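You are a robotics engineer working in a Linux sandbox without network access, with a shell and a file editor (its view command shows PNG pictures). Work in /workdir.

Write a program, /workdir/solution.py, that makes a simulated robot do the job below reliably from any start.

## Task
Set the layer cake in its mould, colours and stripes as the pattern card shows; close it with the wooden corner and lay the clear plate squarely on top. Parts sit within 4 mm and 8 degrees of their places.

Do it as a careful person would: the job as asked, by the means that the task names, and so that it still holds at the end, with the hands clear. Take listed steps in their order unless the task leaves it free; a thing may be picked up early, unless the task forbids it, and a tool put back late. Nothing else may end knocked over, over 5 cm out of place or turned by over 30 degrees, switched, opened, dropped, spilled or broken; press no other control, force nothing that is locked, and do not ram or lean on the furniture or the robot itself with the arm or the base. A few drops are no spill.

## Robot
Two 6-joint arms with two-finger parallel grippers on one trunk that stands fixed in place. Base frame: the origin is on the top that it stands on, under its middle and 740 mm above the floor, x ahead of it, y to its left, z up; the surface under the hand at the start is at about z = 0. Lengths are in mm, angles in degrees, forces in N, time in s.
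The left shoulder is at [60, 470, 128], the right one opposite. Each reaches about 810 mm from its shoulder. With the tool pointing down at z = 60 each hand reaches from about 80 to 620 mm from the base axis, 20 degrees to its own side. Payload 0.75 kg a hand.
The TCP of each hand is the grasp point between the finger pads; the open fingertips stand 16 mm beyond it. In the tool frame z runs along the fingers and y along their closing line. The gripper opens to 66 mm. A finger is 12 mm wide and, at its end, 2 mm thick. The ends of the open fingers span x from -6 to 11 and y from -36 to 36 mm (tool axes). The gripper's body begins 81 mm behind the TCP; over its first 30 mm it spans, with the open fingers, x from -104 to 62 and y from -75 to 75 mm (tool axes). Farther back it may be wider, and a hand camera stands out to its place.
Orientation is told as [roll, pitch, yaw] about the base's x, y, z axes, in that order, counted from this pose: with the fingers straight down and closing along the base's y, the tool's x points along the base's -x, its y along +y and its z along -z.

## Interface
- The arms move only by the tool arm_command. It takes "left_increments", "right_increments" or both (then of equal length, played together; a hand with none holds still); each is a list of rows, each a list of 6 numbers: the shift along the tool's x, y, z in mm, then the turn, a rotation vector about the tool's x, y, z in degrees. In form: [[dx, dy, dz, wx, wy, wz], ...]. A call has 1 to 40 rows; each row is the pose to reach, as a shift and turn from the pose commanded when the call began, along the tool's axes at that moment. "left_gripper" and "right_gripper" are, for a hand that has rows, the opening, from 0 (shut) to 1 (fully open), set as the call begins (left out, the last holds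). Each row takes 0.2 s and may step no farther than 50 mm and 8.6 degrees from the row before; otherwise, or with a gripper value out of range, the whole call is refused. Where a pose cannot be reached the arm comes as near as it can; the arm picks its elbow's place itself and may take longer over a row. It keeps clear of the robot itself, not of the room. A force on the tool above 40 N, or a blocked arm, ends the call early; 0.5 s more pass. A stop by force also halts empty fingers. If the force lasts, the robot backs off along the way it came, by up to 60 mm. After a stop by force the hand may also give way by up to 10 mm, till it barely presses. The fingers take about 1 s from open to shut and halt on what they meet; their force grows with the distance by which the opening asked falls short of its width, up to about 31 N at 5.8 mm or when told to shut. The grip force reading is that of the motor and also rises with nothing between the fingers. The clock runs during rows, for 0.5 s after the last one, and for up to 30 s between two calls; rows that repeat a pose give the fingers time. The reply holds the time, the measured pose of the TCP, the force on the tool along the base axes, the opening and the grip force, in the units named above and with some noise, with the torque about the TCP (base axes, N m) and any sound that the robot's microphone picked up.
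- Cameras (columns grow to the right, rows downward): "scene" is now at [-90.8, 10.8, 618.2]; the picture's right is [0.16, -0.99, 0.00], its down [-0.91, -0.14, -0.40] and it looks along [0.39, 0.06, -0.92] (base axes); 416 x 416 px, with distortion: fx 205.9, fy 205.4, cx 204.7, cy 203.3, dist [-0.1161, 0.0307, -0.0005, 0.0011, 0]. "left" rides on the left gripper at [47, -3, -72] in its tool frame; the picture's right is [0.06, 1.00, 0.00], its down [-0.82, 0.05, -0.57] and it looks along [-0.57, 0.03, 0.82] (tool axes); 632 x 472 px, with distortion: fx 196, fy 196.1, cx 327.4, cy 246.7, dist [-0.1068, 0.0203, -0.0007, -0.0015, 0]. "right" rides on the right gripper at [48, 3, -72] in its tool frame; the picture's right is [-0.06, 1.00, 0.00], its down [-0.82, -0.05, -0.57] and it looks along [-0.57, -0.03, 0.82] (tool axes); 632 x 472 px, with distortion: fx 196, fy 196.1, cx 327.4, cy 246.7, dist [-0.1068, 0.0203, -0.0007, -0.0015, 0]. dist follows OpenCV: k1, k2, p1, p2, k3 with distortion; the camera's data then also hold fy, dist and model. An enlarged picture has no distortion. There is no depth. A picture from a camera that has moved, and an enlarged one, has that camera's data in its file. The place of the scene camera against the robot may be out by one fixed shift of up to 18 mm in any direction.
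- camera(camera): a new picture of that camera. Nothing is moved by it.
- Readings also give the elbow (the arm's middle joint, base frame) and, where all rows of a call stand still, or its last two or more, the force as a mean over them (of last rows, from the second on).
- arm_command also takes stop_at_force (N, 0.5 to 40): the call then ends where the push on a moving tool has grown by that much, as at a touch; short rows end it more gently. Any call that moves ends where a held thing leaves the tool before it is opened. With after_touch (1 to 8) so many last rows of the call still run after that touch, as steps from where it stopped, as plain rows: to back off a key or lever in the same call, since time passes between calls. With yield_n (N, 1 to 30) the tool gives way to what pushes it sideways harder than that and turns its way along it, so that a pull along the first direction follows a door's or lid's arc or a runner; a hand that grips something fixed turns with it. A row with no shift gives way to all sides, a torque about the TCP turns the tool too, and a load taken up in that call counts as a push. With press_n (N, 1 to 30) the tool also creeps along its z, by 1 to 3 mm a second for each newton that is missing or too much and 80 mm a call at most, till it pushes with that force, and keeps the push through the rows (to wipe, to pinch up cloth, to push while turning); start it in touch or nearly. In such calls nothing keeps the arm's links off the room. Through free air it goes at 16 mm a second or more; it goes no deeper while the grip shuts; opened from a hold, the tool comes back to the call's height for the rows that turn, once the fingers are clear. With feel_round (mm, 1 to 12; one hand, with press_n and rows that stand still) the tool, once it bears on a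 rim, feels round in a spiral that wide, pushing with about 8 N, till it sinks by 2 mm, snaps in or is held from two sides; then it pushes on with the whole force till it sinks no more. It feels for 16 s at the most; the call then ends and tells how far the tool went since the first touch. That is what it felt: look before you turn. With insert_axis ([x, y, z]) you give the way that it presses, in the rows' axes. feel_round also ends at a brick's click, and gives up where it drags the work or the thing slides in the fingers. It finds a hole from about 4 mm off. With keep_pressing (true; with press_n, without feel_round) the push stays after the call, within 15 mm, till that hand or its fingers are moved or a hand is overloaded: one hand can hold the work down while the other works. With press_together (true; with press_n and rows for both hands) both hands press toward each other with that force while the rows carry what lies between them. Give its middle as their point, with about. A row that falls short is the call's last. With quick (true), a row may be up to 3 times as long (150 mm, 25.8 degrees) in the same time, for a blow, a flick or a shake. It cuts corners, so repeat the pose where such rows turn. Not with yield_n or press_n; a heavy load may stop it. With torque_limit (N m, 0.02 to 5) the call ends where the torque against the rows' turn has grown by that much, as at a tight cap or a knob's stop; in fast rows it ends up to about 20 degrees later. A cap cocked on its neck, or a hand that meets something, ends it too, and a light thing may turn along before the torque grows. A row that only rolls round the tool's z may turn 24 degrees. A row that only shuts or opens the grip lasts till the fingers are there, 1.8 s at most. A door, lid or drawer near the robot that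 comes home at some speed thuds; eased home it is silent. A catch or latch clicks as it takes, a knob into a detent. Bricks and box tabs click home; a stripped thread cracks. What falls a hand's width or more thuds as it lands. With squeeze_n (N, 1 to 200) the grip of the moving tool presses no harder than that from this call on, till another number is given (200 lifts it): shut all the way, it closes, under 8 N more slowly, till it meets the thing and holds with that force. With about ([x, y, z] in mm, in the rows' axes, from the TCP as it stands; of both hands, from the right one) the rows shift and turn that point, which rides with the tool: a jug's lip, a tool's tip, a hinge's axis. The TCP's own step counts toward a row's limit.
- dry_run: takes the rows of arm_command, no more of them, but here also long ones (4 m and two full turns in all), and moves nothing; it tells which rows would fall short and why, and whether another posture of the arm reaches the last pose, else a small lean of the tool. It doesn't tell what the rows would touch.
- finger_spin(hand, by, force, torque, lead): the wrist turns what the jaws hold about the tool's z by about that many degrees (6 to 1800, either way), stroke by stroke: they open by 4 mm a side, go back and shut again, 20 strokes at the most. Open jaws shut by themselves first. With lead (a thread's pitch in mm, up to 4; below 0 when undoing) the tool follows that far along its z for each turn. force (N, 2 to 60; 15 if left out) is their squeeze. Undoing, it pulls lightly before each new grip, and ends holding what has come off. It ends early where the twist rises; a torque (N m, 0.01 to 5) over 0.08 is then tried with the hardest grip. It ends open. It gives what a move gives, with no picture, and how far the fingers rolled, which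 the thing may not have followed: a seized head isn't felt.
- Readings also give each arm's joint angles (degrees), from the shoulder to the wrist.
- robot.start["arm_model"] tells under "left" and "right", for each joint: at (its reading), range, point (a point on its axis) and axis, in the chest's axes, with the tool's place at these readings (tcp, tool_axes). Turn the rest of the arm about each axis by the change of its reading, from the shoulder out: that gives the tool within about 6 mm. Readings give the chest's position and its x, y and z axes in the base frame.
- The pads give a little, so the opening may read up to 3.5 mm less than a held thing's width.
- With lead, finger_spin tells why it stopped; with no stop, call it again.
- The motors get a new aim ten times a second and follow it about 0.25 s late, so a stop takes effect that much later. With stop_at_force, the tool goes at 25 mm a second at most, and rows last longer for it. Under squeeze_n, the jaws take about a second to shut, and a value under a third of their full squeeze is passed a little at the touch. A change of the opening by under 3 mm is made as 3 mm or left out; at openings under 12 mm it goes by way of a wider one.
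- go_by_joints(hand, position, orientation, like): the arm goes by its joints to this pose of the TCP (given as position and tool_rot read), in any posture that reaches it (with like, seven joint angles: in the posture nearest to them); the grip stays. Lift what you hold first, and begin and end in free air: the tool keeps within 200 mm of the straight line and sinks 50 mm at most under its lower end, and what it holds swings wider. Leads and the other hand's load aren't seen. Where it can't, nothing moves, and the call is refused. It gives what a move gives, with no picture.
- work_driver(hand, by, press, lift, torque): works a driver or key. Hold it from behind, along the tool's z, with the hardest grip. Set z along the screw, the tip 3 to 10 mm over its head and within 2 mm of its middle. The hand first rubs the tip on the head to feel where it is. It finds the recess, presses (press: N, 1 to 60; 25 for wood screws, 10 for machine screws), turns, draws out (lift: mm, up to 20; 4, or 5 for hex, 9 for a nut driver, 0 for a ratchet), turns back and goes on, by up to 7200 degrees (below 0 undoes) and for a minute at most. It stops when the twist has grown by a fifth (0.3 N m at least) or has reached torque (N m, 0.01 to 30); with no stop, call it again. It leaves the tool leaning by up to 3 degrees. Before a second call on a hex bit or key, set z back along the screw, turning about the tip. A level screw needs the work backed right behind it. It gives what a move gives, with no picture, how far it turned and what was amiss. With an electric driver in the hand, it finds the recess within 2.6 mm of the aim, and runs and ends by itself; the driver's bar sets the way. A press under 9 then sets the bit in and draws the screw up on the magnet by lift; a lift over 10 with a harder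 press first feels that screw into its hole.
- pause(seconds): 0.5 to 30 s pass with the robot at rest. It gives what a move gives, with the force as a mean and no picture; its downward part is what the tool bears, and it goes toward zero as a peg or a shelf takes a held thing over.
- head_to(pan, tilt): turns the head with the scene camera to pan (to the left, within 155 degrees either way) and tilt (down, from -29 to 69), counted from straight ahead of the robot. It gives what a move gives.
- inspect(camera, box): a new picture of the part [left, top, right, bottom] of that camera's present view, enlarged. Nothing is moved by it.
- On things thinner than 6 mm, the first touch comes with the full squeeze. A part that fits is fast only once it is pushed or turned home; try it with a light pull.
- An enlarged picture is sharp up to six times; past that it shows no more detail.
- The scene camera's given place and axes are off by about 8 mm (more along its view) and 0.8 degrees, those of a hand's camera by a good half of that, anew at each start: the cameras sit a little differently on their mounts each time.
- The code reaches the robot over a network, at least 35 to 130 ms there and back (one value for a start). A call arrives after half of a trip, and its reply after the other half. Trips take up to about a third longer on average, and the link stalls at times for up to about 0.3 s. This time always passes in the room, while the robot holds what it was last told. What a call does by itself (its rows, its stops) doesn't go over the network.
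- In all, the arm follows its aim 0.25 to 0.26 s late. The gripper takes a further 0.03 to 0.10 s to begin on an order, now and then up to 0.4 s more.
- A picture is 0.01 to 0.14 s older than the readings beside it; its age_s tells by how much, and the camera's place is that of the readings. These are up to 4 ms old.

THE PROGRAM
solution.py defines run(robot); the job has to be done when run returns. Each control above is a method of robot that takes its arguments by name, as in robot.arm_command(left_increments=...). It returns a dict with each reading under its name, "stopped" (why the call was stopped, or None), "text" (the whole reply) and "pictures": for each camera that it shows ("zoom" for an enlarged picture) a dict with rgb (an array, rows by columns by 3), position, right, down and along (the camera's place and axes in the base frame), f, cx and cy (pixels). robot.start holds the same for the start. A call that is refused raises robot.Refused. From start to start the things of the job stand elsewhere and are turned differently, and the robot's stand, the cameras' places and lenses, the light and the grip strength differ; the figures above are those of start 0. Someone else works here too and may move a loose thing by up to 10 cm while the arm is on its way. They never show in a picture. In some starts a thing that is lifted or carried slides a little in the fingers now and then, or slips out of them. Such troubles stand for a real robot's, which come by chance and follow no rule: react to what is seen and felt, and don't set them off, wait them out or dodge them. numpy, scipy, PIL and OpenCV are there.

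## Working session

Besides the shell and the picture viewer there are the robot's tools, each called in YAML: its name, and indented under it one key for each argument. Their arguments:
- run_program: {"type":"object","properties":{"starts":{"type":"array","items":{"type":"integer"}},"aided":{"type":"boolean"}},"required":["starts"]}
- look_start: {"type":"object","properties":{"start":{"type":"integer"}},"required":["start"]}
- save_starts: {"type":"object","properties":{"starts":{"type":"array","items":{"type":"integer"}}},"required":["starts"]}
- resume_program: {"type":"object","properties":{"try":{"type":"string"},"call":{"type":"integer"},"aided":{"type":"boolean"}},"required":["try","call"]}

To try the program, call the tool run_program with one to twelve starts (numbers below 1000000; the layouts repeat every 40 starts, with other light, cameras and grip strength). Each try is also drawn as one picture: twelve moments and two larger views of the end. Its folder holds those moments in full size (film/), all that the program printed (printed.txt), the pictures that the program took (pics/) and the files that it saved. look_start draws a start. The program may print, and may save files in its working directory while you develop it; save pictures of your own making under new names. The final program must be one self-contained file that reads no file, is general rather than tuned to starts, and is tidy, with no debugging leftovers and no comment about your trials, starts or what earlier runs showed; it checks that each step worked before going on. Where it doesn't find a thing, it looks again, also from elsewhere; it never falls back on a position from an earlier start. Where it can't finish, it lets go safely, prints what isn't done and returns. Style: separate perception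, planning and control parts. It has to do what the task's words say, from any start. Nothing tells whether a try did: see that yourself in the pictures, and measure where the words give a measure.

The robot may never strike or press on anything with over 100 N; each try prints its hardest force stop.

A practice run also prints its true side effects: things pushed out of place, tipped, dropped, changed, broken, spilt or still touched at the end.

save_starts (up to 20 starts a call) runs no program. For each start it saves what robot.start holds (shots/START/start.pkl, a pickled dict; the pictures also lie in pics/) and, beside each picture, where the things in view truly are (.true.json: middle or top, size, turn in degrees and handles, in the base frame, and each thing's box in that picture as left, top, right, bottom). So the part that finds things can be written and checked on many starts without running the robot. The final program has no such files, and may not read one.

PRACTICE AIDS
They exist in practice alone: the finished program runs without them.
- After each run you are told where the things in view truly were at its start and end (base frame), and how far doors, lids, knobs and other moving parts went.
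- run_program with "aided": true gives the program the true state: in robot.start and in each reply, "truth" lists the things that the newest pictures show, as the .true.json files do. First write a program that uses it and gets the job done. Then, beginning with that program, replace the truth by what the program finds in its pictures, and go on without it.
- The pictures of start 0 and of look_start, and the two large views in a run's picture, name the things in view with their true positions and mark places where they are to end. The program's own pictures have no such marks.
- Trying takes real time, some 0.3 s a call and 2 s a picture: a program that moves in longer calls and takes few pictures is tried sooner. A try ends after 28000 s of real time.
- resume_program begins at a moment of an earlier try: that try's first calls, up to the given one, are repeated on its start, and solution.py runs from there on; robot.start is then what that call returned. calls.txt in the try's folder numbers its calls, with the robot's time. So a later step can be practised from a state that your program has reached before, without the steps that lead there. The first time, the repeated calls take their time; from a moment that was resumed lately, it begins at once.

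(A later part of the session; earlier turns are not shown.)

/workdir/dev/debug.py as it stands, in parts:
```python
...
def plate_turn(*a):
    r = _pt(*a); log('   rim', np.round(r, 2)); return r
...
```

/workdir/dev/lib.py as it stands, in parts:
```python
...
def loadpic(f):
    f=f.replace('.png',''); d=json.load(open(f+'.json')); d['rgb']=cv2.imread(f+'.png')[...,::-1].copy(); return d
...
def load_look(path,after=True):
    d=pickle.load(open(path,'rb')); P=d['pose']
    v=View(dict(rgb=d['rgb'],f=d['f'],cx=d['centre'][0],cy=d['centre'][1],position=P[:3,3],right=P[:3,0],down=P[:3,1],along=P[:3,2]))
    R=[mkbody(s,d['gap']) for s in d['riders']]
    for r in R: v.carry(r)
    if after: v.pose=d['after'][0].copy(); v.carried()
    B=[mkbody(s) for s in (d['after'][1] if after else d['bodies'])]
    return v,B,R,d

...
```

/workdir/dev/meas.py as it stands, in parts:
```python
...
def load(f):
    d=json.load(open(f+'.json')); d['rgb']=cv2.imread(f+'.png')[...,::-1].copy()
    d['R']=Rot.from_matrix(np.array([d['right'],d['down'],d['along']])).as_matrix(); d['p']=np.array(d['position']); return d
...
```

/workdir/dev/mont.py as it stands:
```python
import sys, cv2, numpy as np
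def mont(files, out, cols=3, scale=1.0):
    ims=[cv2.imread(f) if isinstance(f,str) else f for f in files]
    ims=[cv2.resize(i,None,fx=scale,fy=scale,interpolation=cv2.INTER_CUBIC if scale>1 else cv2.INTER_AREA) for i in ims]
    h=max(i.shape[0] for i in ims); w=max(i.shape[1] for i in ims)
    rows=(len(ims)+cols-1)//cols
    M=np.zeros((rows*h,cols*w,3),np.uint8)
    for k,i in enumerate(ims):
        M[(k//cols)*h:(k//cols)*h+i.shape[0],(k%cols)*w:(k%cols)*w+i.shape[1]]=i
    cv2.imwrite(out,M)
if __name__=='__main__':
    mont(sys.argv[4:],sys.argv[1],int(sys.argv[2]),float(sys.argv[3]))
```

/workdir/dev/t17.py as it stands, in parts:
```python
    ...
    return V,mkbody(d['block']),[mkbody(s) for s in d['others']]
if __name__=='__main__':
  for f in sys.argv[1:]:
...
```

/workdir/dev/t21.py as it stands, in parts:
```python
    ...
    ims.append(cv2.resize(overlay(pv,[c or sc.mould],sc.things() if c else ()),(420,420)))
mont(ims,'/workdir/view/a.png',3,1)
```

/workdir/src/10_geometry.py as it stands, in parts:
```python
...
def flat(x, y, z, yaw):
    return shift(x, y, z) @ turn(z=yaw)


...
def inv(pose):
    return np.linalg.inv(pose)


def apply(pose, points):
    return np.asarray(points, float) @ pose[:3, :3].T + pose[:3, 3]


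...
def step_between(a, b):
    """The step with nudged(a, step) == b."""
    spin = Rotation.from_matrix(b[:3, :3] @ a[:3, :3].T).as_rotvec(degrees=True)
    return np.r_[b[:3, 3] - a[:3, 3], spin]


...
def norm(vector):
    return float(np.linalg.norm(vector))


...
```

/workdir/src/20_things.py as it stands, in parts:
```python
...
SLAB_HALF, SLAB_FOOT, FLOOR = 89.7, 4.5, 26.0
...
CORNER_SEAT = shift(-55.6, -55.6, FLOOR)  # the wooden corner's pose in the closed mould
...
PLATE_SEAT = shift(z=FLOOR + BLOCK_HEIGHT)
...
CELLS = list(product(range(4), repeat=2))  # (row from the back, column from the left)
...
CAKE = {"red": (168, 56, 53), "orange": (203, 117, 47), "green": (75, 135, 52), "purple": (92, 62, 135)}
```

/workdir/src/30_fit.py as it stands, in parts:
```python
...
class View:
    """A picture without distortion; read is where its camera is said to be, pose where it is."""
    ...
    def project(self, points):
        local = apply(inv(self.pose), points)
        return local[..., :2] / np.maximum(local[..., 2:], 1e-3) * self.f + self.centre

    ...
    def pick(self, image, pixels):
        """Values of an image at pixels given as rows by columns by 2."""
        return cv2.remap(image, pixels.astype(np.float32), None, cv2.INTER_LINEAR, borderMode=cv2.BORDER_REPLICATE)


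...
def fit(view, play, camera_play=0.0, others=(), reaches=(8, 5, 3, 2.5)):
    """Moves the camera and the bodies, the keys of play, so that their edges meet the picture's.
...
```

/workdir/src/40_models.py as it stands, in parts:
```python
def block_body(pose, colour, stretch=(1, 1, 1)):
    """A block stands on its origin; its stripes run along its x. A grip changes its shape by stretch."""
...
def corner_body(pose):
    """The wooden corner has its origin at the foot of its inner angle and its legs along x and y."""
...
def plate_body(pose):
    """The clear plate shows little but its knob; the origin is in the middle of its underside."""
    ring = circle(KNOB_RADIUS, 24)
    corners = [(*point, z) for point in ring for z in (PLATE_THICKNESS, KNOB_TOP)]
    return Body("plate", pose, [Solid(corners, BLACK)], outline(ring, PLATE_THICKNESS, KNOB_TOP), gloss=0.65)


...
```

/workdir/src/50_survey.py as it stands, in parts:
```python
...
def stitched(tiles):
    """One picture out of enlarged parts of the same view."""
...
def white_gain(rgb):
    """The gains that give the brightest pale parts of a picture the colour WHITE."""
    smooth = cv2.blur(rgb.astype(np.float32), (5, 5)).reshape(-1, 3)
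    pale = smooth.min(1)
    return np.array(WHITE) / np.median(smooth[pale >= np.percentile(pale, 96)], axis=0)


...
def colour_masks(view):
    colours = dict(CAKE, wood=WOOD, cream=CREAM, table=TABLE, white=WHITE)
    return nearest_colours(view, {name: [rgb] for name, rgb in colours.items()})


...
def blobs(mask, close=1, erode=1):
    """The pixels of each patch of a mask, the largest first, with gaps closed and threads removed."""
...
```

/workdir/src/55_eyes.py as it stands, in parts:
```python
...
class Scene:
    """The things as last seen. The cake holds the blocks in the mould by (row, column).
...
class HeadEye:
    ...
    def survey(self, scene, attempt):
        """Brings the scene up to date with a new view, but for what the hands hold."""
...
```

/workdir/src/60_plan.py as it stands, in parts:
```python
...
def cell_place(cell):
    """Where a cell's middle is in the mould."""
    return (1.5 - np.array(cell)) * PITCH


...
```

View /workdir/runs/040_start85/film.png

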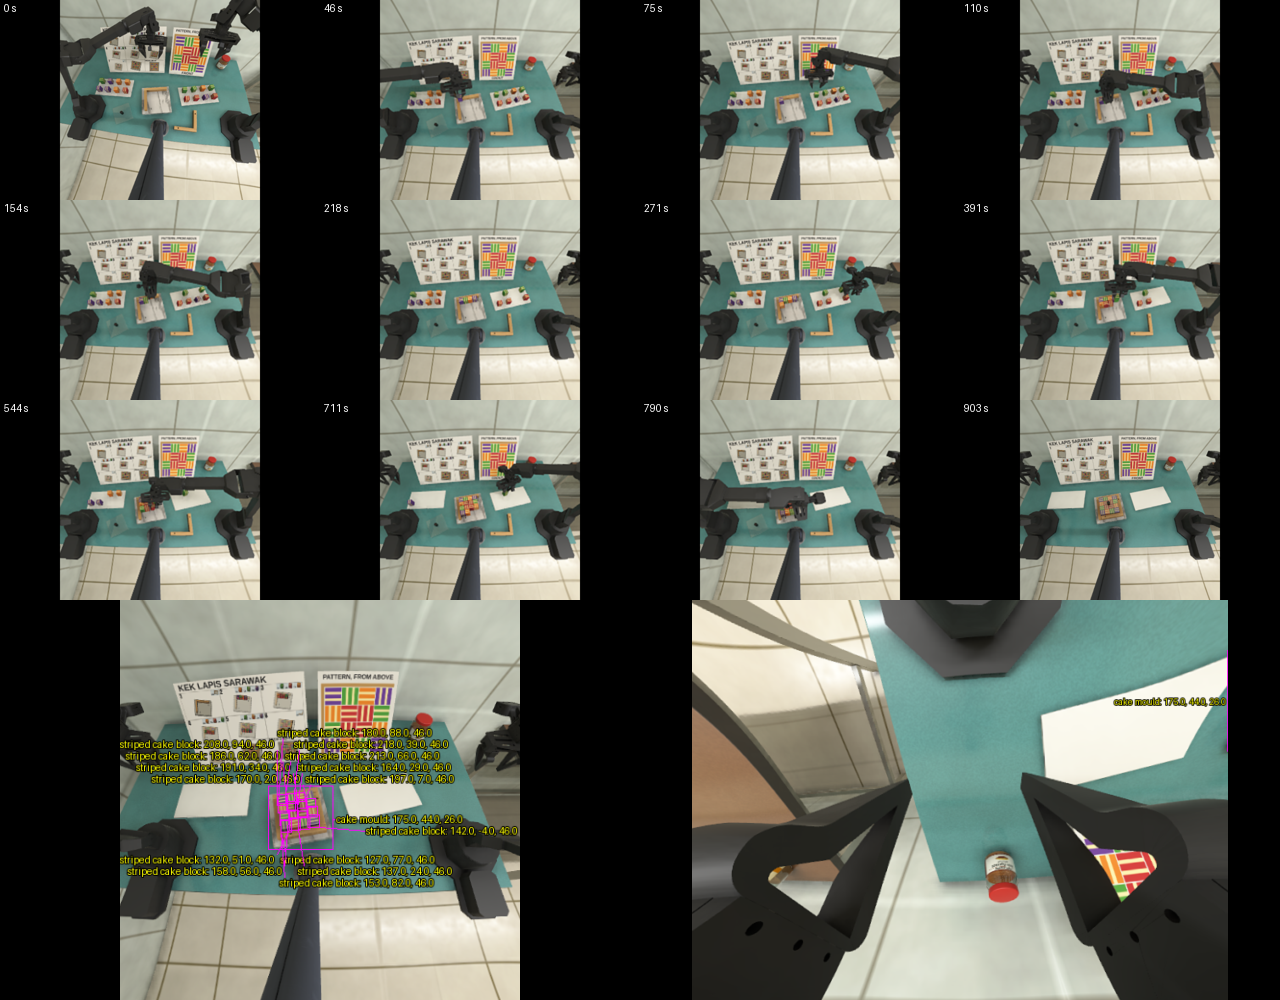

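```bash
cd /workdir/dev; cat > endcheck.py <<'EOF'
from lib import *
def tiles_of(run):
    fs=sorted(glob.glob(f'/workdir/runs/{run}/pics/*_zoom.json'),key=lambda f:int(os.path.basename(f).split('_')[0]))
    fs=[f[:-5] for f in fs if json.load(open(f))['position'][2]>550]
    return fs[:6],fs[-6:]
def view_of(fs):
    p=stitched([loadpic(f) for f in fs]); return View(p,white_gain(p['rgb']))
def check(run):
    first,last=tiles_of(run)
    head=object.__new__(HeadEye); head.correction=np.eye(4); sc=Scene()
    v0=view_of(first); head.view=lambda a=0:v0; head.survey(sc,0)
    v=view_of(last); v.pose=v.read@head.correction; m=sc.mould
    blocks=[block_body(m.pose@flat(*cell_place(c),FLOOR,90*sc.pattern[c[0]][c[1]][1]),sc.pattern[c[0]][c[1]][0]) for c in CELLS]
    corner=corner_body(m.pose@CORNER_SEAT); plate=plate_body(m.pose@PLATE_SEAT)
    fit(v,{m:0.0,**dict.fromkeys(blocks,(1,1,0,0,0,2)),corner:(3,3,0,0,0,3),plate:(3,3,0,0,0,0)},(3,3,3,0,0,1),reaches=(6,4,3,2.5,2.5))
    off=[step_between(flat(*cell_place(c),FLOOR,90*sc.pattern[c[0]][c[1]][1]),inv(m.pose)@b.pose) for c,b in zip(CELLS,blocks)]
    co=step_between(CORNER_SEAT,inv(m.pose)@corner.pose); pl=step_between(PLATE_SEAT,inv(m.pose)@plate.pose)
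    yaw,clar=plate_turn(v,plate,[m,corner,*blocks])
    print(f"{run}: blocks worst {max(norm(o[:2]) for o in off):.1f} mm {max(abs(o[5]) for o in off):.1f} deg, least match {min(b.match for b in blocks):.2f};"
          f" corner {norm(co[:2]):.1f} mm {co[5]:.1f} deg m={corner.match:.2f}; plate {norm(pl[:2]):.1f} mm m={plate.match:.2f} turn {yaw:.1f} (clarity {clar:.2f})")
    im=np.clip(v.rgb[...,::-1],0,255).astype(np.uint8)
    g=np.mgrid[-100:100:.6,-100:100:.6]; P=np.dstack([-g[0],-g[1],np.full(g[0].shape,66.)])
    top=v.pick(im,v.project(apply(m.pose,P))); cv2.putText(top,run,(4,14),0,.5,(0,0,0),2)
    masks=colour_masks(v0); patch=blobs(np.any([masks[n] for n in [*CAKE,'cream']],axis=0),close=5,erode=15)[0]
    (l,t),(r,b)=patch.min(0),patch.max(0); card=cv2.resize(im[t:b,l:r],(110,110),interpolation=cv2.INTER_AREA)
    side=np.full((top.shape[0],114,3),255,np.uint8); side[10:120,2:112]=card
    return np.hstack([top,side])
if __name__=='__main__':
    runs=[os.path.basename(r) for a in sys.argv[1:] for r in sorted(glob.glob('/workdir/runs/'+a+'*'))]
    mont([check(r) for r in runs],'/workdir/view/a.png',min(4,len(runs)),1)
EOF
python endcheck.py 040
```

```text
040_start76: blocks worst 1.5 mm 0.5 deg, least match 0.82; corner 0.3 mm 0.3 deg m=1.00; plate 0.6 mm m=1.00 turn 0.0 (clarity 0.56)
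040_start77: blocks worst 1.2 mm 0.2 deg, least match 0.85; corner 0.5 mm -0.2 deg m=1.00; plate 1.1 mm m=1.00 turn 0.0 (clarity 0.38)
040_start78: blocks worst 1.6 mm 0.3 deg, least match 0.85; corner 0.4 mm 0.1 deg m=1.00; plate 0.9 mm m=0.93 turn -0.5 (clarity 0.34)
040_start79: blocks worst 1.9 mm 0.2 deg, least match 0.88; corner 0.7 mm -0.1 deg m=1.00; plate 1.9 mm m=1.00 turn 0.0 (clarity 0.35)
040_start80: blocks worst 2.1 mm 0.5 deg, least match 0.87; corner 0.4 mm -0.1 deg m=1.00; plate 1.2 mm m=1.00 turn 0.5 (clarity 0.44)
040_start81: blocks worst 1.6 mm 0.3 deg, least match 0.90; corner 0.7 mm 0.1 deg m=1.00; plate 0.8 mm m=1.00 turn -0.5 (clarity 0.36)
040_start82: blocks worst 1.8 mm 0.3 deg, least match 0.82; corner 0.9 mm 0.1 deg m=1.00; plate 1.0 mm m=1.00 turn 0.0 (clarity 0.55)
040_start83: blocks worst 1.4 mm 0.1 deg, least match 0.96; corner 0.8 mm -0.1 deg m=1.00; plate 0.4 mm m=1.00 turn 0.0 (clarity 0.56)
040_start84: blocks worst 1.3 mm 0.3 deg, least match 0.88; corner 0.5 mm -0.1 deg m=1.00; plate 1.0 mm m=0.94 turn 0.0 (clarity 0.30)
040_start85: blocks worst 1.7 mm 0.2 deg, least match 0.85; corner 1.2 mm -0.2 deg m=1.00; plate 0.5 mm m=1.00 turn 0.0 (clarity 0.58)
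040_start86: blocks worst 1.3 mm 0.3 deg, least match 0.94; corner 0.2 mm 0.0 deg m=1.00; plate 1.0 mm m=1.00 turn 0.0 (clarity 0.57)
040_start87: blocks worst 1.9 mm 0.4 deg, least match 0.88; corner 0.8 mm -0.1 deg m=1.00; plate 1.1 mm m=1.00 turn -0.5 (clarity 0.53)
```

run_program:
  starts: [1208,2329,3450,4571,5692,6813,7934,9055,10176,11297,12418,13539]

```text
start 1208: the program ran to its end; ended at 836 s after 661 calls; force stops 0; side effects: none; picture: runs/041_start1208/film.png
truly, at the start (base frame, mm): cake mould middle [223.0, 44.0, 26.0], turned -86.0 degrees; striped cake block middle [260.0, 373.0, 27.0], turned -3.0 degrees; striped cake block middle [302.0, -352.0, 27.0], turned -80.0 degrees; striped cake block middle [306.0, 239.0, 27.0], turned -101.0 degrees; striped cake block middle [269.0, 436.0, 27.0], turned 1.0 degrees; striped cake block middle [316.0, 301.0, 27.0], turned -95.0 degrees; striped cake block middle [227.0, -231.0, 27.0], turned -89.0 degrees; striped cake block middle [241.0, 249.0, 27.0], turned -5.0 degrees; striped cake block middle [293.0, -226.0, 27.0], turned 13.0 degrees; striped cake block middle [288.0, -164.0, 27.0], turned -92.0 degrees; striped cake block middle [237.0, -357.0, 27.0], turned -92.0 degrees; striped cake block middle [222.0, -169.0, 27.0], turned 1.0 degrees; striped cake block middle [298.0, -289.0, 27.0], turned -86.0 degrees; striped cake block middle [325.0, 363.0, 27.0], turned -91.0 degrees; striped cake block middle [250.0, 311.0, 27.0], turned -90.0 degrees; striped cake block middle [334.0, 426.0, 27.0], turned -94.0 degrees
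truly, at the end (base frame, mm): cake mould middle [223.0, 44.0, 26.0], turned -86.0 degrees; striped cake block middle [178.0, 83.0, 46.0], turned 4.0 degrees; striped cake block middle [239.0, 4.0, 46.0], turned -86.0 degrees; striped cake block middle [265.0, 33.0, 46.0], turned -86.0 degrees; striped cake block middle [261.0, 89.0, 46.0], turned 94.0 degrees; striped cake block middle [234.0, 85.0, 46.0], turned -176.0 degrees; striped cake block middle [210.0, 30.0, 46.0], turned -86.0 degrees; striped cake block middle [208.0, 57.0, 46.0], turned 4.0 degrees; striped cake block middle [182.0, 29.0, 46.0], turned 4.0 degrees; striped cake block middle [263.0, 62.0, 46.0], turned -176.0 degrees; striped cake block middle [236.0, 58.0, 46.0], turned -86.0 degrees; striped cake block middle [238.0, 31.0, 46.0], turned 4.0 degrees; striped cake block middle [180.0, 56.0, 46.0], turned -86.0 degrees; striped cake block middle [267.0, 6.0, 46.0], turned 4.0 degrees; striped cake block middle [211.0, 2.0, 46.0], turned -176.0 degrees; striped cake block middle [207.0, 84.0, 46.0], turned -86.0 degrees
Looking again, as the green block isn't where it was.
The cake is set, closed and covered.

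start 2329: the program ran to its end; ended at 882 s after 677 calls; force stops 0; side effects: none; picture: runs/041_start2329/film.png
truly, at the start (base frame, mm): cake mould middle [251.0, -21.0, 26.0], turned -87.0 degrees; striped cake block middle [245.0, 291.0, 27.0], turned -6.0 degrees; striped cake block middle [340.0, -395.0, 27.0], turned -59.0 degrees; striped cake block middle [284.0, 154.0, 27.0], turned -104.0 degrees; striped cake block middle [258.0, 353.0, 27.0], turned -2.0 degrees; striped cake block middle [297.0, 216.0, 27.0], turned -98.0 degrees; striped cake block middle [226.0, -310.0, 27.0], turned -68.0 degrees; striped cake block middle [219.0, 168.0, 27.0], turned -8.0 degrees; striped cake block middle [286.0, -281.0, 27.0], turned 35.0 degrees; striped cake block middle [258.0, -224.0, 27.0], turned -70.0 degrees; striped cake block middle [281.0, -423.0, 27.0], turned -70.0 degrees; striped cake block middle [199.0, -253.0, 27.0], turned 22.0 degrees; striped cake block middle [313.0, -338.0, 27.0], turned -65.0 degrees; striped cake block middle [310.0, 278.0, 27.0], turned -94.0 degrees; striped cake block middle [232.0, 229.0, 27.0], turned -93.0 degrees; striped cake block middle [323.0, 339.0, 27.0], turned -97.0 degrees
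truly, at the end (base frame, mm): cake mould middle [251.0, -21.0, 26.0], turned -87.0 degrees; striped cake block middle [213.0, -63.0, 46.0], turned -87.0 degrees; striped cake block middle [236.0, 21.0, 46.0], turned -87.0 degrees; striped cake block middle [264.0, 21.0, 46.0], turned -177.0 degrees; striped cake block middle [209.0, 19.0, 46.0], turned 3.0 degrees; striped cake block middle [211.0, -8.0, 46.0], turned 92.0 degrees; striped cake block middle [238.0, -6.0, 46.0], turned 2.0 degrees; striped cake block middle [239.0, -34.0, 46.0], turned -89.0 degrees; striped cake block middle [212.0, -36.0, 46.0], turned 3.0 degrees; striped cake block middle [267.0, -60.0, 46.0], turned -87.0 degrees; striped cake block middle [265.0, -6.0, 46.0], turned -87.0 degrees; striped cake block middle [266.0, -33.0, 46.0], turned 3.0 degrees; striped cake block middle [294.0, -32.0, 46.0], turned 93.0 degrees; striped cake block middle [291.0, 24.0, 46.0], turned -87.0 degrees; striped cake block middle [240.0, -62.0, 46.0], turned -177.0 degrees; striped cake block middle [292.0, -4.0, 46.0], turned 3.0 degrees
The cake is set, closed and covered.

start 3450: the program ran to its end; ended at 872 s after 643 calls; force stops 0; side effects: none; picture: runs/041_start3450/film.png
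truly, at the start (base frame, mm): cake mould middle [194.0, 68.0, 26.0], turned -93.0 degrees; striped cake block middle [276.0, 365.0, 27.0], turned -2.0 degrees; striped cake block middle [303.0, -289.0, 27.0], turned -81.0 degrees; striped cake block middle [323.0, 231.0, 27.0], turned -100.0 degrees; striped cake block middle [285.0, 427.0, 27.0], turned 1.0 degrees; striped cake block middle [332.0, 293.0, 27.0], turned -95.0 degrees; striped cake block middle [228.0, -169.0, 27.0], turned -89.0 degrees; striped cake block middle [257.0, 240.0, 27.0], turned -5.0 degrees; striped cake block middle [294.0, -164.0, 27.0], turned 13.0 degrees; striped cake block middle [289.0, -101.0, 27.0], turned -92.0 degrees; striped cake block middle [237.0, -294.0, 27.0], turned -92.0 degrees; striped cake block middle [223.0, -106.0, 27.0], turned 1.0 degrees; striped cake block middle [298.0, -227.0, 27.0], turned -86.0 degrees; striped cake block middle [341.0, 355.0, 27.0], turned -91.0 degrees; striped cake block middle [267.0, 303.0, 27.0], turned -90.0 degrees; striped cake block middle [350.0, 418.0, 27.0], turned -94.0 degrees
truly, at the end (base frame, mm): cake mould middle [194.0, 68.0, 26.0], turned -93.0 degrees; striped cake block middle [155.0, 112.0, 46.0], turned -3.0 degrees; striped cake block middle [205.0, 27.0, 46.0], turned -93.0 degrees; striped cake block middle [235.0, 53.0, 46.0], turned -92.0 degrees; striped cake block middle [237.0, 107.0, 46.0], turned 87.0 degrees; striped cake block middle [210.0, 110.0, 46.0], turned 177.0 degrees; striped cake block middle [208.0, 83.0, 46.0], turned -93.0 degrees; striped cake block middle [181.0, 83.0, 46.0], turned -3.0 degrees; striped cake block middle [152.0, 58.0, 46.0], turned -3.0 degrees; striped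 cake block middle [236.0, 80.0, 46.0], turned -2.0 degrees; striped cake block middle [179.0, 56.0, 46.0], turned -93.0 degrees; striped cake block middle [207.0, 56.0, 46.0], turned -3.0 degrees; striped cake block middle [153.0, 85.0, 46.0], turned -93.0 degrees; striped cake block middle [234.0, 26.0, 46.0], turned -2.0 degrees; striped cake block middle [178.0, 28.0, 46.0], turned 177.0 degrees; striped cake block middle [182.0, 110.0, 46.0], turned -93.0 degrees
The cake is set, closed and covered.

start 4571: the program ran to its end; ended at 875 s after 635 calls; force stops 0; side effects: none; picture: runs/041_start4571/film.png
truly, at the start (base frame, mm): cake mould middle [165.0, 59.0, 26.0], turned -89.0 degrees; striped cake block middle [278.0, 384.0, 27.0], turned -1.0 degrees; striped cake block middle [269.0, -359.0, 27.0], turned -94.0 degrees; striped cake block middle [328.0, 251.0, 27.0], turned -99.0 degrees; striped cake block middle [286.0, 446.0, 27.0], turned 2.0 degrees; striped cake block middle [336.0, 313.0, 27.0], turned -94.0 degrees; striped cake block middle [225.0, -224.0, 27.0], turned -103.0 degrees; striped cake block middle [263.0, 259.0, 27.0], turned -3.0 degrees; striped cake block middle [290.0, -235.0, 27.0], turned 0.0 degrees; striped cake block middle [300.0, -173.0, 27.0], turned -106.0 degrees; striped cake block middle [204.0, -348.0, 27.0], turned -105.0 degrees; striped cake block middle [235.0, -162.0, 27.0], turned -13.0 degrees; striped cake block middle [280.0, -297.0, 27.0], turned -100.0 degrees; striped cake block middle [344.0, 376.0, 27.0], turned -89.0 degrees; striped cake block middle [270.0, 321.0, 27.0], turned -89.0 degrees; striped cake block middle [352.0, 438.0, 27.0], turned -92.0 degrees
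truly, at the end (base frame, mm): cake mould middle [165.0, 59.0, 26.0], turned -89.0 degrees; striped cake block middle [206.0, 101.0, 46.0], turned 91.0 degrees; striped cake block middle [207.0, 74.0, 46.0], turned -179.0 degrees; striped cake block middle [179.0, 101.0, 46.0], turned -179.0 degrees; striped cake block middle [123.0, 100.0, 46.0], turned 1.0 degrees; striped cake block middle [123.0, 73.0, 46.0], turned -89.0 degrees; striped cake block middle [179.0, 72.0, 46.0], turned -89.0 degrees; striped cake block middle [180.0, 46.0, 46.0], turned 1.0 degrees; striped cake block middle [123.0, 46.0, 46.0], turned 1.0 degrees; striped cake block middle [180.0, 19.0, 46.0], turned -89.0 degrees; striped cake block middle [152.0, 46.0, 46.0], turned -89.0 degrees; striped cake block middle [151.0, 73.0, 46.0], turned 1.0 degrees; striped cake block middle [207.0, 46.0, 46.0], turned 91.0 degrees; striped cake block middle [207.0, 19.0, 46.0], turned 1.0 degrees; striped cake block middle [152.0, 18.0, 46.0], turned -179.0 degrees; striped cake block middle [151.0, 100.0, 46.0], turned -89.0 degrees
The cake is set, closed and covered.

start 5692: the program ran to its end; ended at 967 s after 742 calls; force stops 0; side effects: none; picture: runs/041_start5692/film.png
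truly, at the start (base frame, mm): cake mould middle [185.0, 65.0, 26.0], turned -89.0 degrees; striped cake block middle [268.0, 397.0, 27.0], turned -9.0 degrees; striped cake block middle [335.0, -280.0, 27.0], turned -82.0 degrees; striped cake block middle [300.0, 258.0, 27.0], turned -107.0 degrees; striped cake block middle [284.0, 458.0, 27.0], turned -5.0 degrees; striped cake block middle [316.0, 319.0, 27.0], turned -101.0 degrees; striped cake block middle [263.0, -157.0, 27.0], turned -91.0 degrees; striped cake block middle [236.0, 275.0, 27.0], turned -11.0 degrees; striped cake block middle [329.0, -154.0, 27.0], turned 12.0 degrees; striped cake block middle [326.0, -91.0, 27.0], turned -93.0 degrees; striped cake block middle [269.0, -283.0, 27.0], turned -93.0 degrees; striped cake block middle [260.0, -94.0, 27.0], turned -1.0 degrees; striped cake block middle [332.0, -217.0, 27.0], turned -88.0 degrees; striped cake block middle [332.0, 380.0, 27.0], turned -97.0 degrees; striped cake block middle [252.0, 336.0, 27.0], turned -96.0 degrees; striped cake block middle [348.0, 441.0, 27.0], turned -100.0 degrees
truly, at the end (base frame, mm): cake mould middle [185.0, 65.0, 26.0], turned -89.0 degrees; striped cake block middle [144.0, 106.0, 46.0], turned 1.0 degrees; striped cake block middle [200.0, 25.0, 46.0], turned -89.0 degrees; striped cake block middle [228.0, 53.0, 46.0], turned -89.0 degrees; striped cake block middle [227.0, 107.0, 46.0], turned 91.0 degrees; striped cake block middle [198.0, 108.0, 46.0], turned -179.0 degrees; striped cake block middle [199.0, 80.0, 46.0], turned -89.0 degrees; striped cake block middle [171.0, 79.0, 46.0], turned 1.0 degrees; striped cake block middle [145.0, 52.0, 46.0], turned 1.0 degrees; striped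 cake block middle [227.0, 80.0, 46.0], turned 1.0 degrees; striped cake block middle [172.0, 52.0, 46.0], turned -89.0 degrees; striped cake block middle [199.0, 52.0, 46.0], turned 1.0 degrees; striped cake block middle [173.0, 25.0, 46.0], turned 1.0 degrees; striped cake block middle [228.0, 26.0, 46.0], turned 1.0 degrees; striped cake block middle [144.0, 79.0, 46.0], turned -89.0 degrees; striped cake block middle [171.0, 107.0, 46.0], turned -89.0 degrees
Looking again, as the orange block isn't where it was.
The cake is set, closed and covered.

start 6813: the program ran to its end; ended at 872 s after 654 calls; force stops 0; side effects: none; picture: runs/041_start6813/film.png
truly, at the start (base frame, mm): cake mould middle [211.0, 32.0, 26.0], turned -90.0 degrees; striped cake block middle [228.0, 370.0, 27.0], turned 8.0 degrees; striped cake block middle [315.0, -309.0, 27.0], turned -71.0 degrees; striped cake block middle [299.0, 247.0, 27.0], turned -90.0 degrees; striped cake block middle [225.0, 433.0, 27.0], turned 12.0 degrees; striped cake block middle [296.0, 310.0, 27.0], turned -84.0 degrees; striped cake block middle [220.0, -203.0, 27.0], turned -80.0 degrees; striped cake block middle [233.0, 244.0, 27.0], turned 6.0 degrees; striped cake block middle [284.0, -187.0, 27.0], turned 23.0 degrees; striped cake block middle [268.0, -126.0, 27.0], turned -82.0 degrees; striped cake block middle [251.0, -325.0, 27.0], turned -82.0 degrees; striped cake block middle [204.0, -142.0, 27.0], turned 11.0 degrees; striped cake block middle [299.0, -248.0, 27.0], turned -76.0 degrees; striped cake block middle [293.0, 373.0, 27.0], turned -80.0 degrees; striped cake block middle [230.0, 307.0, 27.0], turned -79.0 degrees; striped cake block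 middle [291.0, 436.0, 27.0], turned -83.0 degrees
truly, at the end (base frame, mm): cake mould middle [211.0, 32.0, 26.0], turned -90.0 degrees; striped cake block middle [170.0, 74.0, 46.0], turned 0.0 degrees; striped cake block middle [225.0, -8.0, 46.0], turned -90.0 degrees; striped cake block middle [198.0, -8.0, 46.0], turned 180.0 degrees; striped cake block middle [170.0, -8.0, 46.0], turned -90.0 degrees; striped cake block middle [170.0, 47.0, 46.0], turned -90.0 degrees; striped cake block middle [197.0, 19.0, 46.0], turned -91.0 degrees; striped cake block middle [225.0, 19.0, 46.0], turned 0.0 degrees; striped cake block middle [170.0, 20.0, 46.0], turned -1.0 degrees; striped cake block middle [252.0, 46.0, 46.0], turned 0.0 degrees; striped cake block middle [225.0, 46.0, 46.0], turned -90.0 degrees; striped cake block middle [197.0, 47.0, 46.0], turned 0.0 degrees; striped cake block middle [252.0, 19.0, 46.0], turned 90.0 degrees; striped cake block middle [253.0, 74.0, 46.0], turned -90.0 degrees; striped cake block middle [225.0, 74.0, 46.0], turned 0.0 degrees; striped cake block middle [198.0, 74.0, 46.0], turned -90.0 degrees
Looking again, as the green block isn't where it was.
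The cake is set, closed and covered.

start 7934: the program ran to its end; ended at 865 s after 661 calls; force stops 0; side effects: none; picture: runs/041_start7934/film.png
truly, at the start (base frame, mm): cake mould middle [257.0, 42.0, 26.0], turned -83.0 degrees; striped cake block middle [241.0, 393.0, 27.0], turned 2.0 degrees; striped cake block middle [315.0, -311.0, 27.0], turned -68.0 degrees; striped cake block middle [299.0, 263.0, 27.0], turned -96.0 degrees; striped cake block middle [245.0, 456.0, 27.0], turned 6.0 degrees; striped cake block middle [303.0, 326.0, 27.0], turned -90.0 degrees; striped cake block middle [216.0, -209.0, 27.0], turned -77.0 degrees; striped cake block middle [233.0, 268.0, 27.0], turned 0.0 degrees; striped cake block middle [279.0, -190.0, 27.0], turned 26.0 degrees; striped cake block middle [261.0, -130.0, 27.0], turned -79.0 degrees; striped cake block middle [252.0, -330.0, 27.0], turned -79.0 degrees; striped cake block middle [198.0, -149.0, 27.0], turned 13.0 degrees; striped cake block middle [297.0, -251.0, 27.0], turned -74.0 degrees; striped cake block middle [307.0, 389.0, 27.0], turned -86.0 degrees; striped cake block middle [237.0, 330.0, 27.0], turned -85.0 degrees; striped cake block middle [311.0, 452.0, 27.0], turned -89.0 degrees
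truly, at the end (base frame, mm): cake mould middle [257.0, 42.0, 26.0], turned -83.0 degrees; striped cake block middle [211.0, 79.0, 46.0], turned 7.0 degrees; striped cake block middle [276.0, 4.0, 46.0], turned -82.0 degrees; striped cake block middle [300.0, 34.0, 46.0], turned -82.0 degrees; striped cake block middle [222.0, -3.0, 46.0], turned -83.0 degrees; striped cake block middle [249.0, 0.0, 46.0], turned -173.0 degrees; striped cake block middle [245.0, 28.0, 46.0], turned -83.0 degrees; striped cake block middle [242.0, 54.0, 46.0], turned 7.0 degrees; striped cake block middle [218.0, 25.0, 46.0], turned 7.0 degrees; striped cake block middle [296.0, 61.0, 46.0], turned 7.0 degrees; striped cake block middle [269.0, 57.0, 46.0], turned -82.0 degrees; striped cake block middle [273.0, 30.0, 46.0], turned 8.0 degrees; striped cake block middle [215.0, 52.0, 46.0], turned -83.0 degrees; striped cake block middle [293.0, 88.0, 46.0], turned -83.0 degrees; striped cake block middle [266.0, 84.0, 46.0], turned 7.0 degrees; striped cake block middle [238.0, 81.0, 46.0], turned -83.0 degrees
The cake is set, closed and covered.

start 9055: the program ran to its end; ended at 743 s after 543 calls; force stops 0; side effects: none; picture: runs/041_start9055/film.png
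truly, at the start (base frame, mm): cake mould middle [210.0, 68.0, 26.0], turned -88.0 degrees; striped cake block middle [244.0, 383.0, 27.0], turned 4.0 degrees; striped cake block middle [293.0, -281.0, 27.0], turned -91.0 degrees; striped cake block middle [305.0, 254.0, 27.0], turned -94.0 degrees; striped cake block middle [246.0, 446.0, 27.0], turned 7.0 degrees; striped cake block middle [307.0, 317.0, 27.0], turned -89.0 degrees; striped cake block middle [242.0, -148.0, 27.0], turned -100.0 degrees; striped cake block middle [239.0, 257.0, 27.0], turned 2.0 degrees; striped cake block middle [308.0, -155.0, 27.0], turned 2.0 degrees; striped cake block middle [315.0, -93.0, 27.0], turned -103.0 degrees; striped cake block middle [227.0, -273.0, 27.0], turned -103.0 degrees; striped cake block middle [249.0, -85.0, 27.0], turned -10.0 degrees; striped cake block middle [300.0, -218.0, 27.0], turned -97.0 degrees; striped cake block middle [310.0, 380.0, 27.0], turned -85.0 degrees; striped cake block middle [241.0, 320.0, 27.0], turned -84.0 degrees; striped cake block middle [312.0, 443.0, 27.0], turned -87.0 degrees
truly, at the end (base frame, mm): cake mould middle [210.0, 68.0, 26.0], turned -88.0 degrees; striped cake block middle [250.0, 110.0, 46.0], turned 92.0 degrees; striped cake block middle [251.0, 83.0, 46.0], turned 2.0 degrees; striped cake block middle [222.0, 109.0, 46.0], turned -178.0 degrees; striped cake block middle [167.0, 108.0, 46.0], turned 2.0 degrees; striped cake block middle [198.0, 26.0, 46.0], turned -178.0 degrees; striped cake block middle [223.0, 81.0, 46.0], turned -88.0 degrees; striped cake block middle [224.0, 54.0, 46.0], turned 2.0 degrees; striped cake block middle [169.0, 54.0, 46.0], turned 2.0 degrees; striped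 cake block middle [225.0, 27.0, 46.0], turned -88.0 degrees; striped cake block middle [196.0, 55.0, 46.0], turned -89.0 degrees; striped cake block middle [196.0, 82.0, 46.0], turned 1.0 degrees; striped cake block middle [168.0, 81.0, 46.0], turned -88.0 degrees; striped cake block middle [252.0, 28.0, 46.0], turned 2.0 degrees; striped cake block middle [252.0, 56.0, 46.0], turned 92.0 degrees; striped cake block middle [195.0, 109.0, 46.0], turned -89.0 degrees
The cake is set, closed and covered.

start 10176: the program ran to its end; ended at 872 s after 674 calls; force stops 0; side effects: none; picture: runs/041_start10176/film.png
truly, at the start (base frame, mm): cake mould middle [211.0, 63.0, 26.0], turned -92.0 degrees; striped cake block middle [211.0, 381.0, 27.0], turned -6.0 degrees; striped cake block middle [259.0, -314.0, 27.0], turned -94.0 degrees; striped cake block middle [250.0, 244.0, 27.0], turned -104.0 degrees; striped cake block middle [225.0, 443.0, 27.0], turned -3.0 degrees; striped cake block middle [263.0, 306.0, 27.0], turned -99.0 degrees; striped cake block middle [213.0, -179.0, 27.0], turned -103.0 degrees; striped cake block middle [185.0, 258.0, 27.0], turned -8.0 degrees; striped cake block middle [279.0, -189.0, 27.0], turned 0.0 degrees; striped cake block middle [289.0, -127.0, 27.0], turned -105.0 degrees; striped cake block middle [193.0, -303.0, 27.0], turned -105.0 degrees; striped cake block middle [223.0, -117.0, 27.0], turned -12.0 degrees; striped cake block middle [269.0, -252.0, 27.0], turned -100.0 degrees; striped cake block middle [276.0, 368.0, 27.0], turned -94.0 degrees; striped cake block middle [198.0, 320.0, 27.0], turned -94.0 degrees; striped cake block middle [289.0, 429.0, 27.0], turned -97.0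 degrees
truly, at the end (base frame, mm): cake mould middle [211.0, 63.0, 26.0], turned -92.0 degrees; striped cake block middle [171.0, 107.0, 46.0], turned -2.0 degrees; striped cake block middle [252.0, 75.0, 46.0], turned -2.0 degrees; striped cake block middle [252.0, 48.0, 46.0], turned -92.0 degrees; striped cake block middle [254.0, 103.0, 46.0], turned 88.0 degrees; striped cake block middle [226.0, 104.0, 46.0], turned 178.0 degrees; striped cake block middle [225.0, 76.0, 46.0], turned -92.0 degrees; striped cake block middle [224.0, 49.0, 46.0], turned -2.0 degrees; striped cake block middle [169.0, 53.0, 46.0], turned -2.0 degrees; striped cake block middle [224.0, 22.0, 46.0], turned -91.0 degrees; striped cake block middle [197.0, 50.0, 46.0], turned -92.0 degrees; striped cake block middle [198.0, 78.0, 46.0], turned -2.0 degrees; striped cake block middle [170.0, 80.0, 46.0], turned -92.0 degrees; striped cake block middle [251.0, 21.0, 46.0], turned -2.0 degrees; striped cake block middle [197.0, 22.0, 46.0], turned 179.0 degrees; striped cake block middle [198.0, 105.0, 46.0], turned -92.0 degrees
Looking again, as the left arm was stopped: stopped in row 6 (left hand): the held thing left the tool; the commanded pose is now the measured one.
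The cake is set, closed and covered.

start 11297: the program ran to its end; ended at 919 s after 708 calls; force stops 0; side effects: none; picture: runs/041_start11297/film.png
truly, at the start (base frame, mm): cake mould middle [263.0, 36.0, 26.0], turned -83.0 degrees; striped cake block middle [222.0, 321.0, 27.0], turned 13.0 degrees; striped cake block middle [292.0, -330.0, 27.0], turned -106.0 degrees; striped cake block middle [302.0, 204.0, 27.0], turned -85.0 degrees; striped cake block middle [214.0, 384.0, 27.0], turned 16.0 degrees; striped cake block middle [295.0, 267.0, 27.0], turned -80.0 degrees; striped cake block middle [276.0, -188.0, 27.0], turned -115.0 degrees; striped cake block middle [236.0, 196.0, 27.0], turned 11.0 degrees; striped cake block middle [337.0, -212.0, 27.0], turned -12.0 degrees; striped cake block middle [360.0, -153.0, 27.0], turned -117.0 degrees; striped cake block middle [231.0, -306.0, 27.0], turned -117.0 degrees; striped cake block middle [298.0, -130.0, 27.0], turned -24.0 degrees; striped cake block middle [315.0, -271.0, 27.0], turned -112.0 degrees; striped cake block middle [287.0, 329.0, 27.0], turned -76.0 degrees; striped cake block middle [229.0, 259.0, 27.0], turned -75.0 degrees; striped cake block middle [280.0, 392.0, 27.0], turned -78.0 degrees
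truly, at the end (base frame, mm): cake mould middle [263.0, 36.0, 26.0], turned -83.0 degrees; striped cake block middle [300.0, 83.0, 46.0], turned 97.0 degrees; striped cake block middle [282.0, -3.0, 46.0], turned -83.0 degrees; striped cake block middle [221.0, 46.0, 46.0], turned -83.0 degrees; striped cake block middle [218.0, 73.0, 46.0], turned 7.0 degrees; striped cake block middle [273.0, 79.0, 46.0], turned 8.0 degrees; striped cake block middle [275.0, 51.0, 46.0], turned -83.0 degrees; striped cake block middle [248.0, 48.0, 46.0], turned 6.0 degrees; striped cake block middle [224.0, 19.0, 46.0], turned 7.0 degrees; striped cake block middle [303.0, 56.0, 46.0], turned 6.0 degrees; striped cake block middle [251.0, 21.0, 46.0], turned -83.0 degrees; striped cake block middle [279.0, 24.0, 46.0], turned 7.0 degrees; striped cake block middle [255.0, -6.0, 46.0], turned -173.0 degrees; striped cake block middle [310.0, 0.0, 46.0], turned 7.0 degrees; striped cake block middle [307.0, 27.0, 46.0], turned 97.0 degrees; striped cake block middle [245.0, 75.0, 46.0], turned -83.0 degrees
The cake is set, closed and covered.

start 12418: the program ran to its end; ended at 828 s after 620 calls; force stops 0; side effects: none; picture: runs/041_start12418/film.png
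truly, at the start (base frame, mm): cake mould middle [247.0, 34.0, 26.0], turned -88.0 degrees; striped cake block middle [211.0, 356.0, 27.0], turned 13.0 degrees; striped cake block middle [322.0, -314.0, 27.0], turned -79.0 degrees; striped cake block middle [292.0, 239.0, 27.0], turned -85.0 degrees; striped cake block middle [203.0, 418.0, 27.0], turned 17.0 degrees; striped cake block middle [284.0, 302.0, 27.0], turned -79.0 degrees; striped cake block middle [243.0, -195.0, 27.0], turned -88.0 degrees; striped cake block middle [227.0, 231.0, 27.0], turned 11.0 degrees; striped cake block middle [309.0, -189.0, 27.0], turned 15.0 degrees; striped cake block middle [302.0, -126.0, 27.0], turned -90.0 degrees; striped cake block middle [256.0, -321.0, 27.0], turned -90.0 degrees; striped cake block middle [237.0, -133.0, 27.0], turned 3.0 degrees; striped cake block middle [315.0, -251.0, 27.0], turned -85.0 degrees; striped cake block middle [276.0, 364.0, 27.0], turned -75.0 degrees; striped cake block middle [219.0, 293.0, 27.0], turned -74.0 degrees; striped cake block middle [268.0, 426.0, 27.0], turned -78.0 degrees
truly, at the end (base frame, mm): cake mould middle [247.0, 34.0, 26.0], turned -88.0 degrees; striped cake block middle [287.0, 77.0, 46.0], turned 92.0 degrees; striped cake block middle [262.0, -7.0, 46.0], turned -88.0 degrees; striped cake block middle [234.0, -8.0, 46.0], turned -179.0 degrees; striped cake block middle [204.0, 74.0, 46.0], turned 2.0 degrees; striped cake block middle [259.0, 76.0, 46.0], turned 2.0 degrees; striped cake block middle [233.0, 21.0, 46.0], turned -88.0 degrees; striped cake block middle [232.0, 48.0, 46.0], turned 2.0 degrees; striped cake block middle [206.0, 18.0, 46.0], turned 2.0 degrees; striped cake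 block middle [288.0, 49.0, 46.0], turned 2.0 degrees; striped cake block middle [260.0, 49.0, 46.0], turned -87.0 degrees; striped cake block middle [261.0, 20.0, 46.0], turned 2.0 degrees; striped cake block middle [205.0, 45.0, 46.0], turned -88.0 degrees; striped cake block middle [289.0, -5.0, 46.0], turned 2.0 degrees; striped cake block middle [288.0, 22.0, 46.0], turned 92.0 degrees; striped cake block middle [231.0, 75.0, 46.0], turned -88.0 degrees
The cake is set, closed and covered.

start 13539: the program ran to its end; ended at 795 s after 582 calls; force stops 0; side effects: none; picture: runs/041_start13539/film.png
truly, at the start (base frame, mm): cake mould middle [207.0, 47.0, 26.0], turned -97.0 degrees; striped cake block middle [223.0, 396.0, 27.0], turned -5.0 degrees; striped cake block middle [340.0, -315.0, 27.0], turned -85.0 degrees; striped cake block middle [264.0, 260.0, 27.0], turned -103.0 degrees; striped cake block middle [235.0, 458.0, 27.0], turned -2.0 degrees; striped cake block middle [276.0, 322.0, 27.0], turned -98.0 degrees; striped cake block middle [275.0, -189.0, 27.0], turned -94.0 degrees; striped cake block middle [199.0, 273.0, 27.0], turned -7.0 degrees; striped cake block middle [341.0, -189.0, 27.0], turned 9.0 degrees; striped cake block middle [342.0, -126.0, 27.0], turned -96.0 degrees; striped cake block middle [274.0, -315.0, 27.0], turned -96.0 degrees; striped cake block middle [276.0, -126.0, 27.0], turned -4.0 degrees; striped cake block middle [341.0, -252.0, 27.0], turned -91.0 degrees; striped cake block middle [288.0, 384.0, 27.0], turned -93.0 degrees; striped cake block middle [211.0, 335.0, 27.0], turned -93.0 degrees; striped cake block middle [300.0, 446.0, 27.0], turned -96.0 degrees
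truly, at the end (base frame, mm): cake mould middle [207.0, 47.0, 26.0], turned -97.0 degrees; striped cake block middle [172.0, 93.0, 46.0], turned -7.0 degrees; striped cake block middle [251.0, 55.0, 46.0], turned -7.0 degrees; striped cake block middle [247.0, 28.0, 46.0], turned -97.0 degrees; striped cake block middle [254.0, 82.0, 46.0], turned 82.0 degrees; striped cake block middle [226.0, 86.0, 46.0], turned 172.0 degrees; striped cake block middle [223.0, 58.0, 46.0], turned -97.0 degrees; striped cake block middle [196.0, 62.0, 46.0], turned -8.0 degrees; striped cake block middle [165.0, 38.0, 46.0], turned -7.0 degrees; striped cake block middle [217.0, 4.0, 46.0], turned -97.0 degrees; striped cake block middle [192.0, 35.0, 46.0], turned -98.0 degrees; striped cake block middle [219.0, 31.0, 46.0], turned -7.0 degrees; striped cake block middle [189.0, 8.0, 46.0], turned -7.0 degrees; striped cake block middle [244.0, 1.0, 46.0], turned -7.0 degrees; striped cake block middle [168.0, 65.0, 46.0], turned -97.0 degrees; striped cake block middle [199.0, 89.0, 46.0], turned -97.0 degrees
The cake is set, closed and covered.
```

```bash
cd /workdir/dev; python endcheck.py 041; df -h /workdir | tail -1
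```

```text
041_start10176: blocks worst 2.2 mm 0.6 deg, least match 0.83; corner 0.9 mm -0.2 deg m=1.00; plate 1.0 mm m=1.00 turn 0.0 (clarity 0.37)
041_start11297: blocks worst 1.8 mm 0.2 deg, least match 0.88; corner 0.6 mm 0.3 deg m=1.00; plate 1.1 mm m=1.00 turn 0.0 (clarity 0.31)
041_start1208: blocks worst 1.7 mm 0.2 deg, least match 0.87; corner 1.3 mm 0.1 deg m=1.00; plate 0.4 mm m=1.00 turn 0.0 (clarity 0.45)
041_start12418: blocks worst 1.2 mm 0.3 deg, least match 0.76; corner 0.7 mm 0.1 deg m=1.00; plate 1.3 mm m=1.00 turn 0.0 (clarity 0.37)
041_start13539: blocks worst 0.8 mm 0.3 deg, least match 0.86; corner 1.0 mm 0.1 deg m=1.00; plate 1.2 mm m=0.80 turn 0.0 (clarity 0.51)
041_start2329: blocks worst 1.8 mm 0.4 deg, least match 0.80; corner 0.5 mm 0.2 deg m=1.00; plate 0.7 mm m=1.00 turn -0.5 (clarity 0.34)
041_start3450: blocks worst 2.1 mm 0.2 deg, least match 0.88; corner 0.8 mm 0.1 deg m=1.00; plate 0.4 mm m=0.92 turn 0.0 (clarity 0.51)
041_start4571: blocks worst 2.1 mm 0.2 deg, least match 0.88; corner 1.3 mm 0.1 deg m=1.00; plate 0.8 mm m=1.00 turn 0.0 (clarity 0.55)
041_start5692: blocks worst 1.4 mm 0.5 deg, least match 0.92; corner 0.3 mm 0.0 deg m=0.98; plate 0.7 mm m=1.00 turn 0.5 (clarity 0.41)
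041_start6813: blocks worst 1.5 mm 0.2 deg, least match 0.91; corner 1.0 mm -0.1 deg m=1.00; plate 0.8 mm m=1.00 turn 0.0 (clarity 0.51)
041_start7934: blocks worst 1.9 mm 0.2 deg, least match 0.74; corner 1.2 mm 0.3 deg m=1.00; plate 0.5 mm m=1.00 turn 0.0 (clarity 0.48)
041_start9055: blocks worst 1.8 mm 0.5 deg, least match 0.91; corner 1.4 mm 0.1 deg m=1.00; plate 0.5 mm m=1.00 turn 0.0 (clarity 0.47)
/dev/vda        252G   38G   44G  47% /
```

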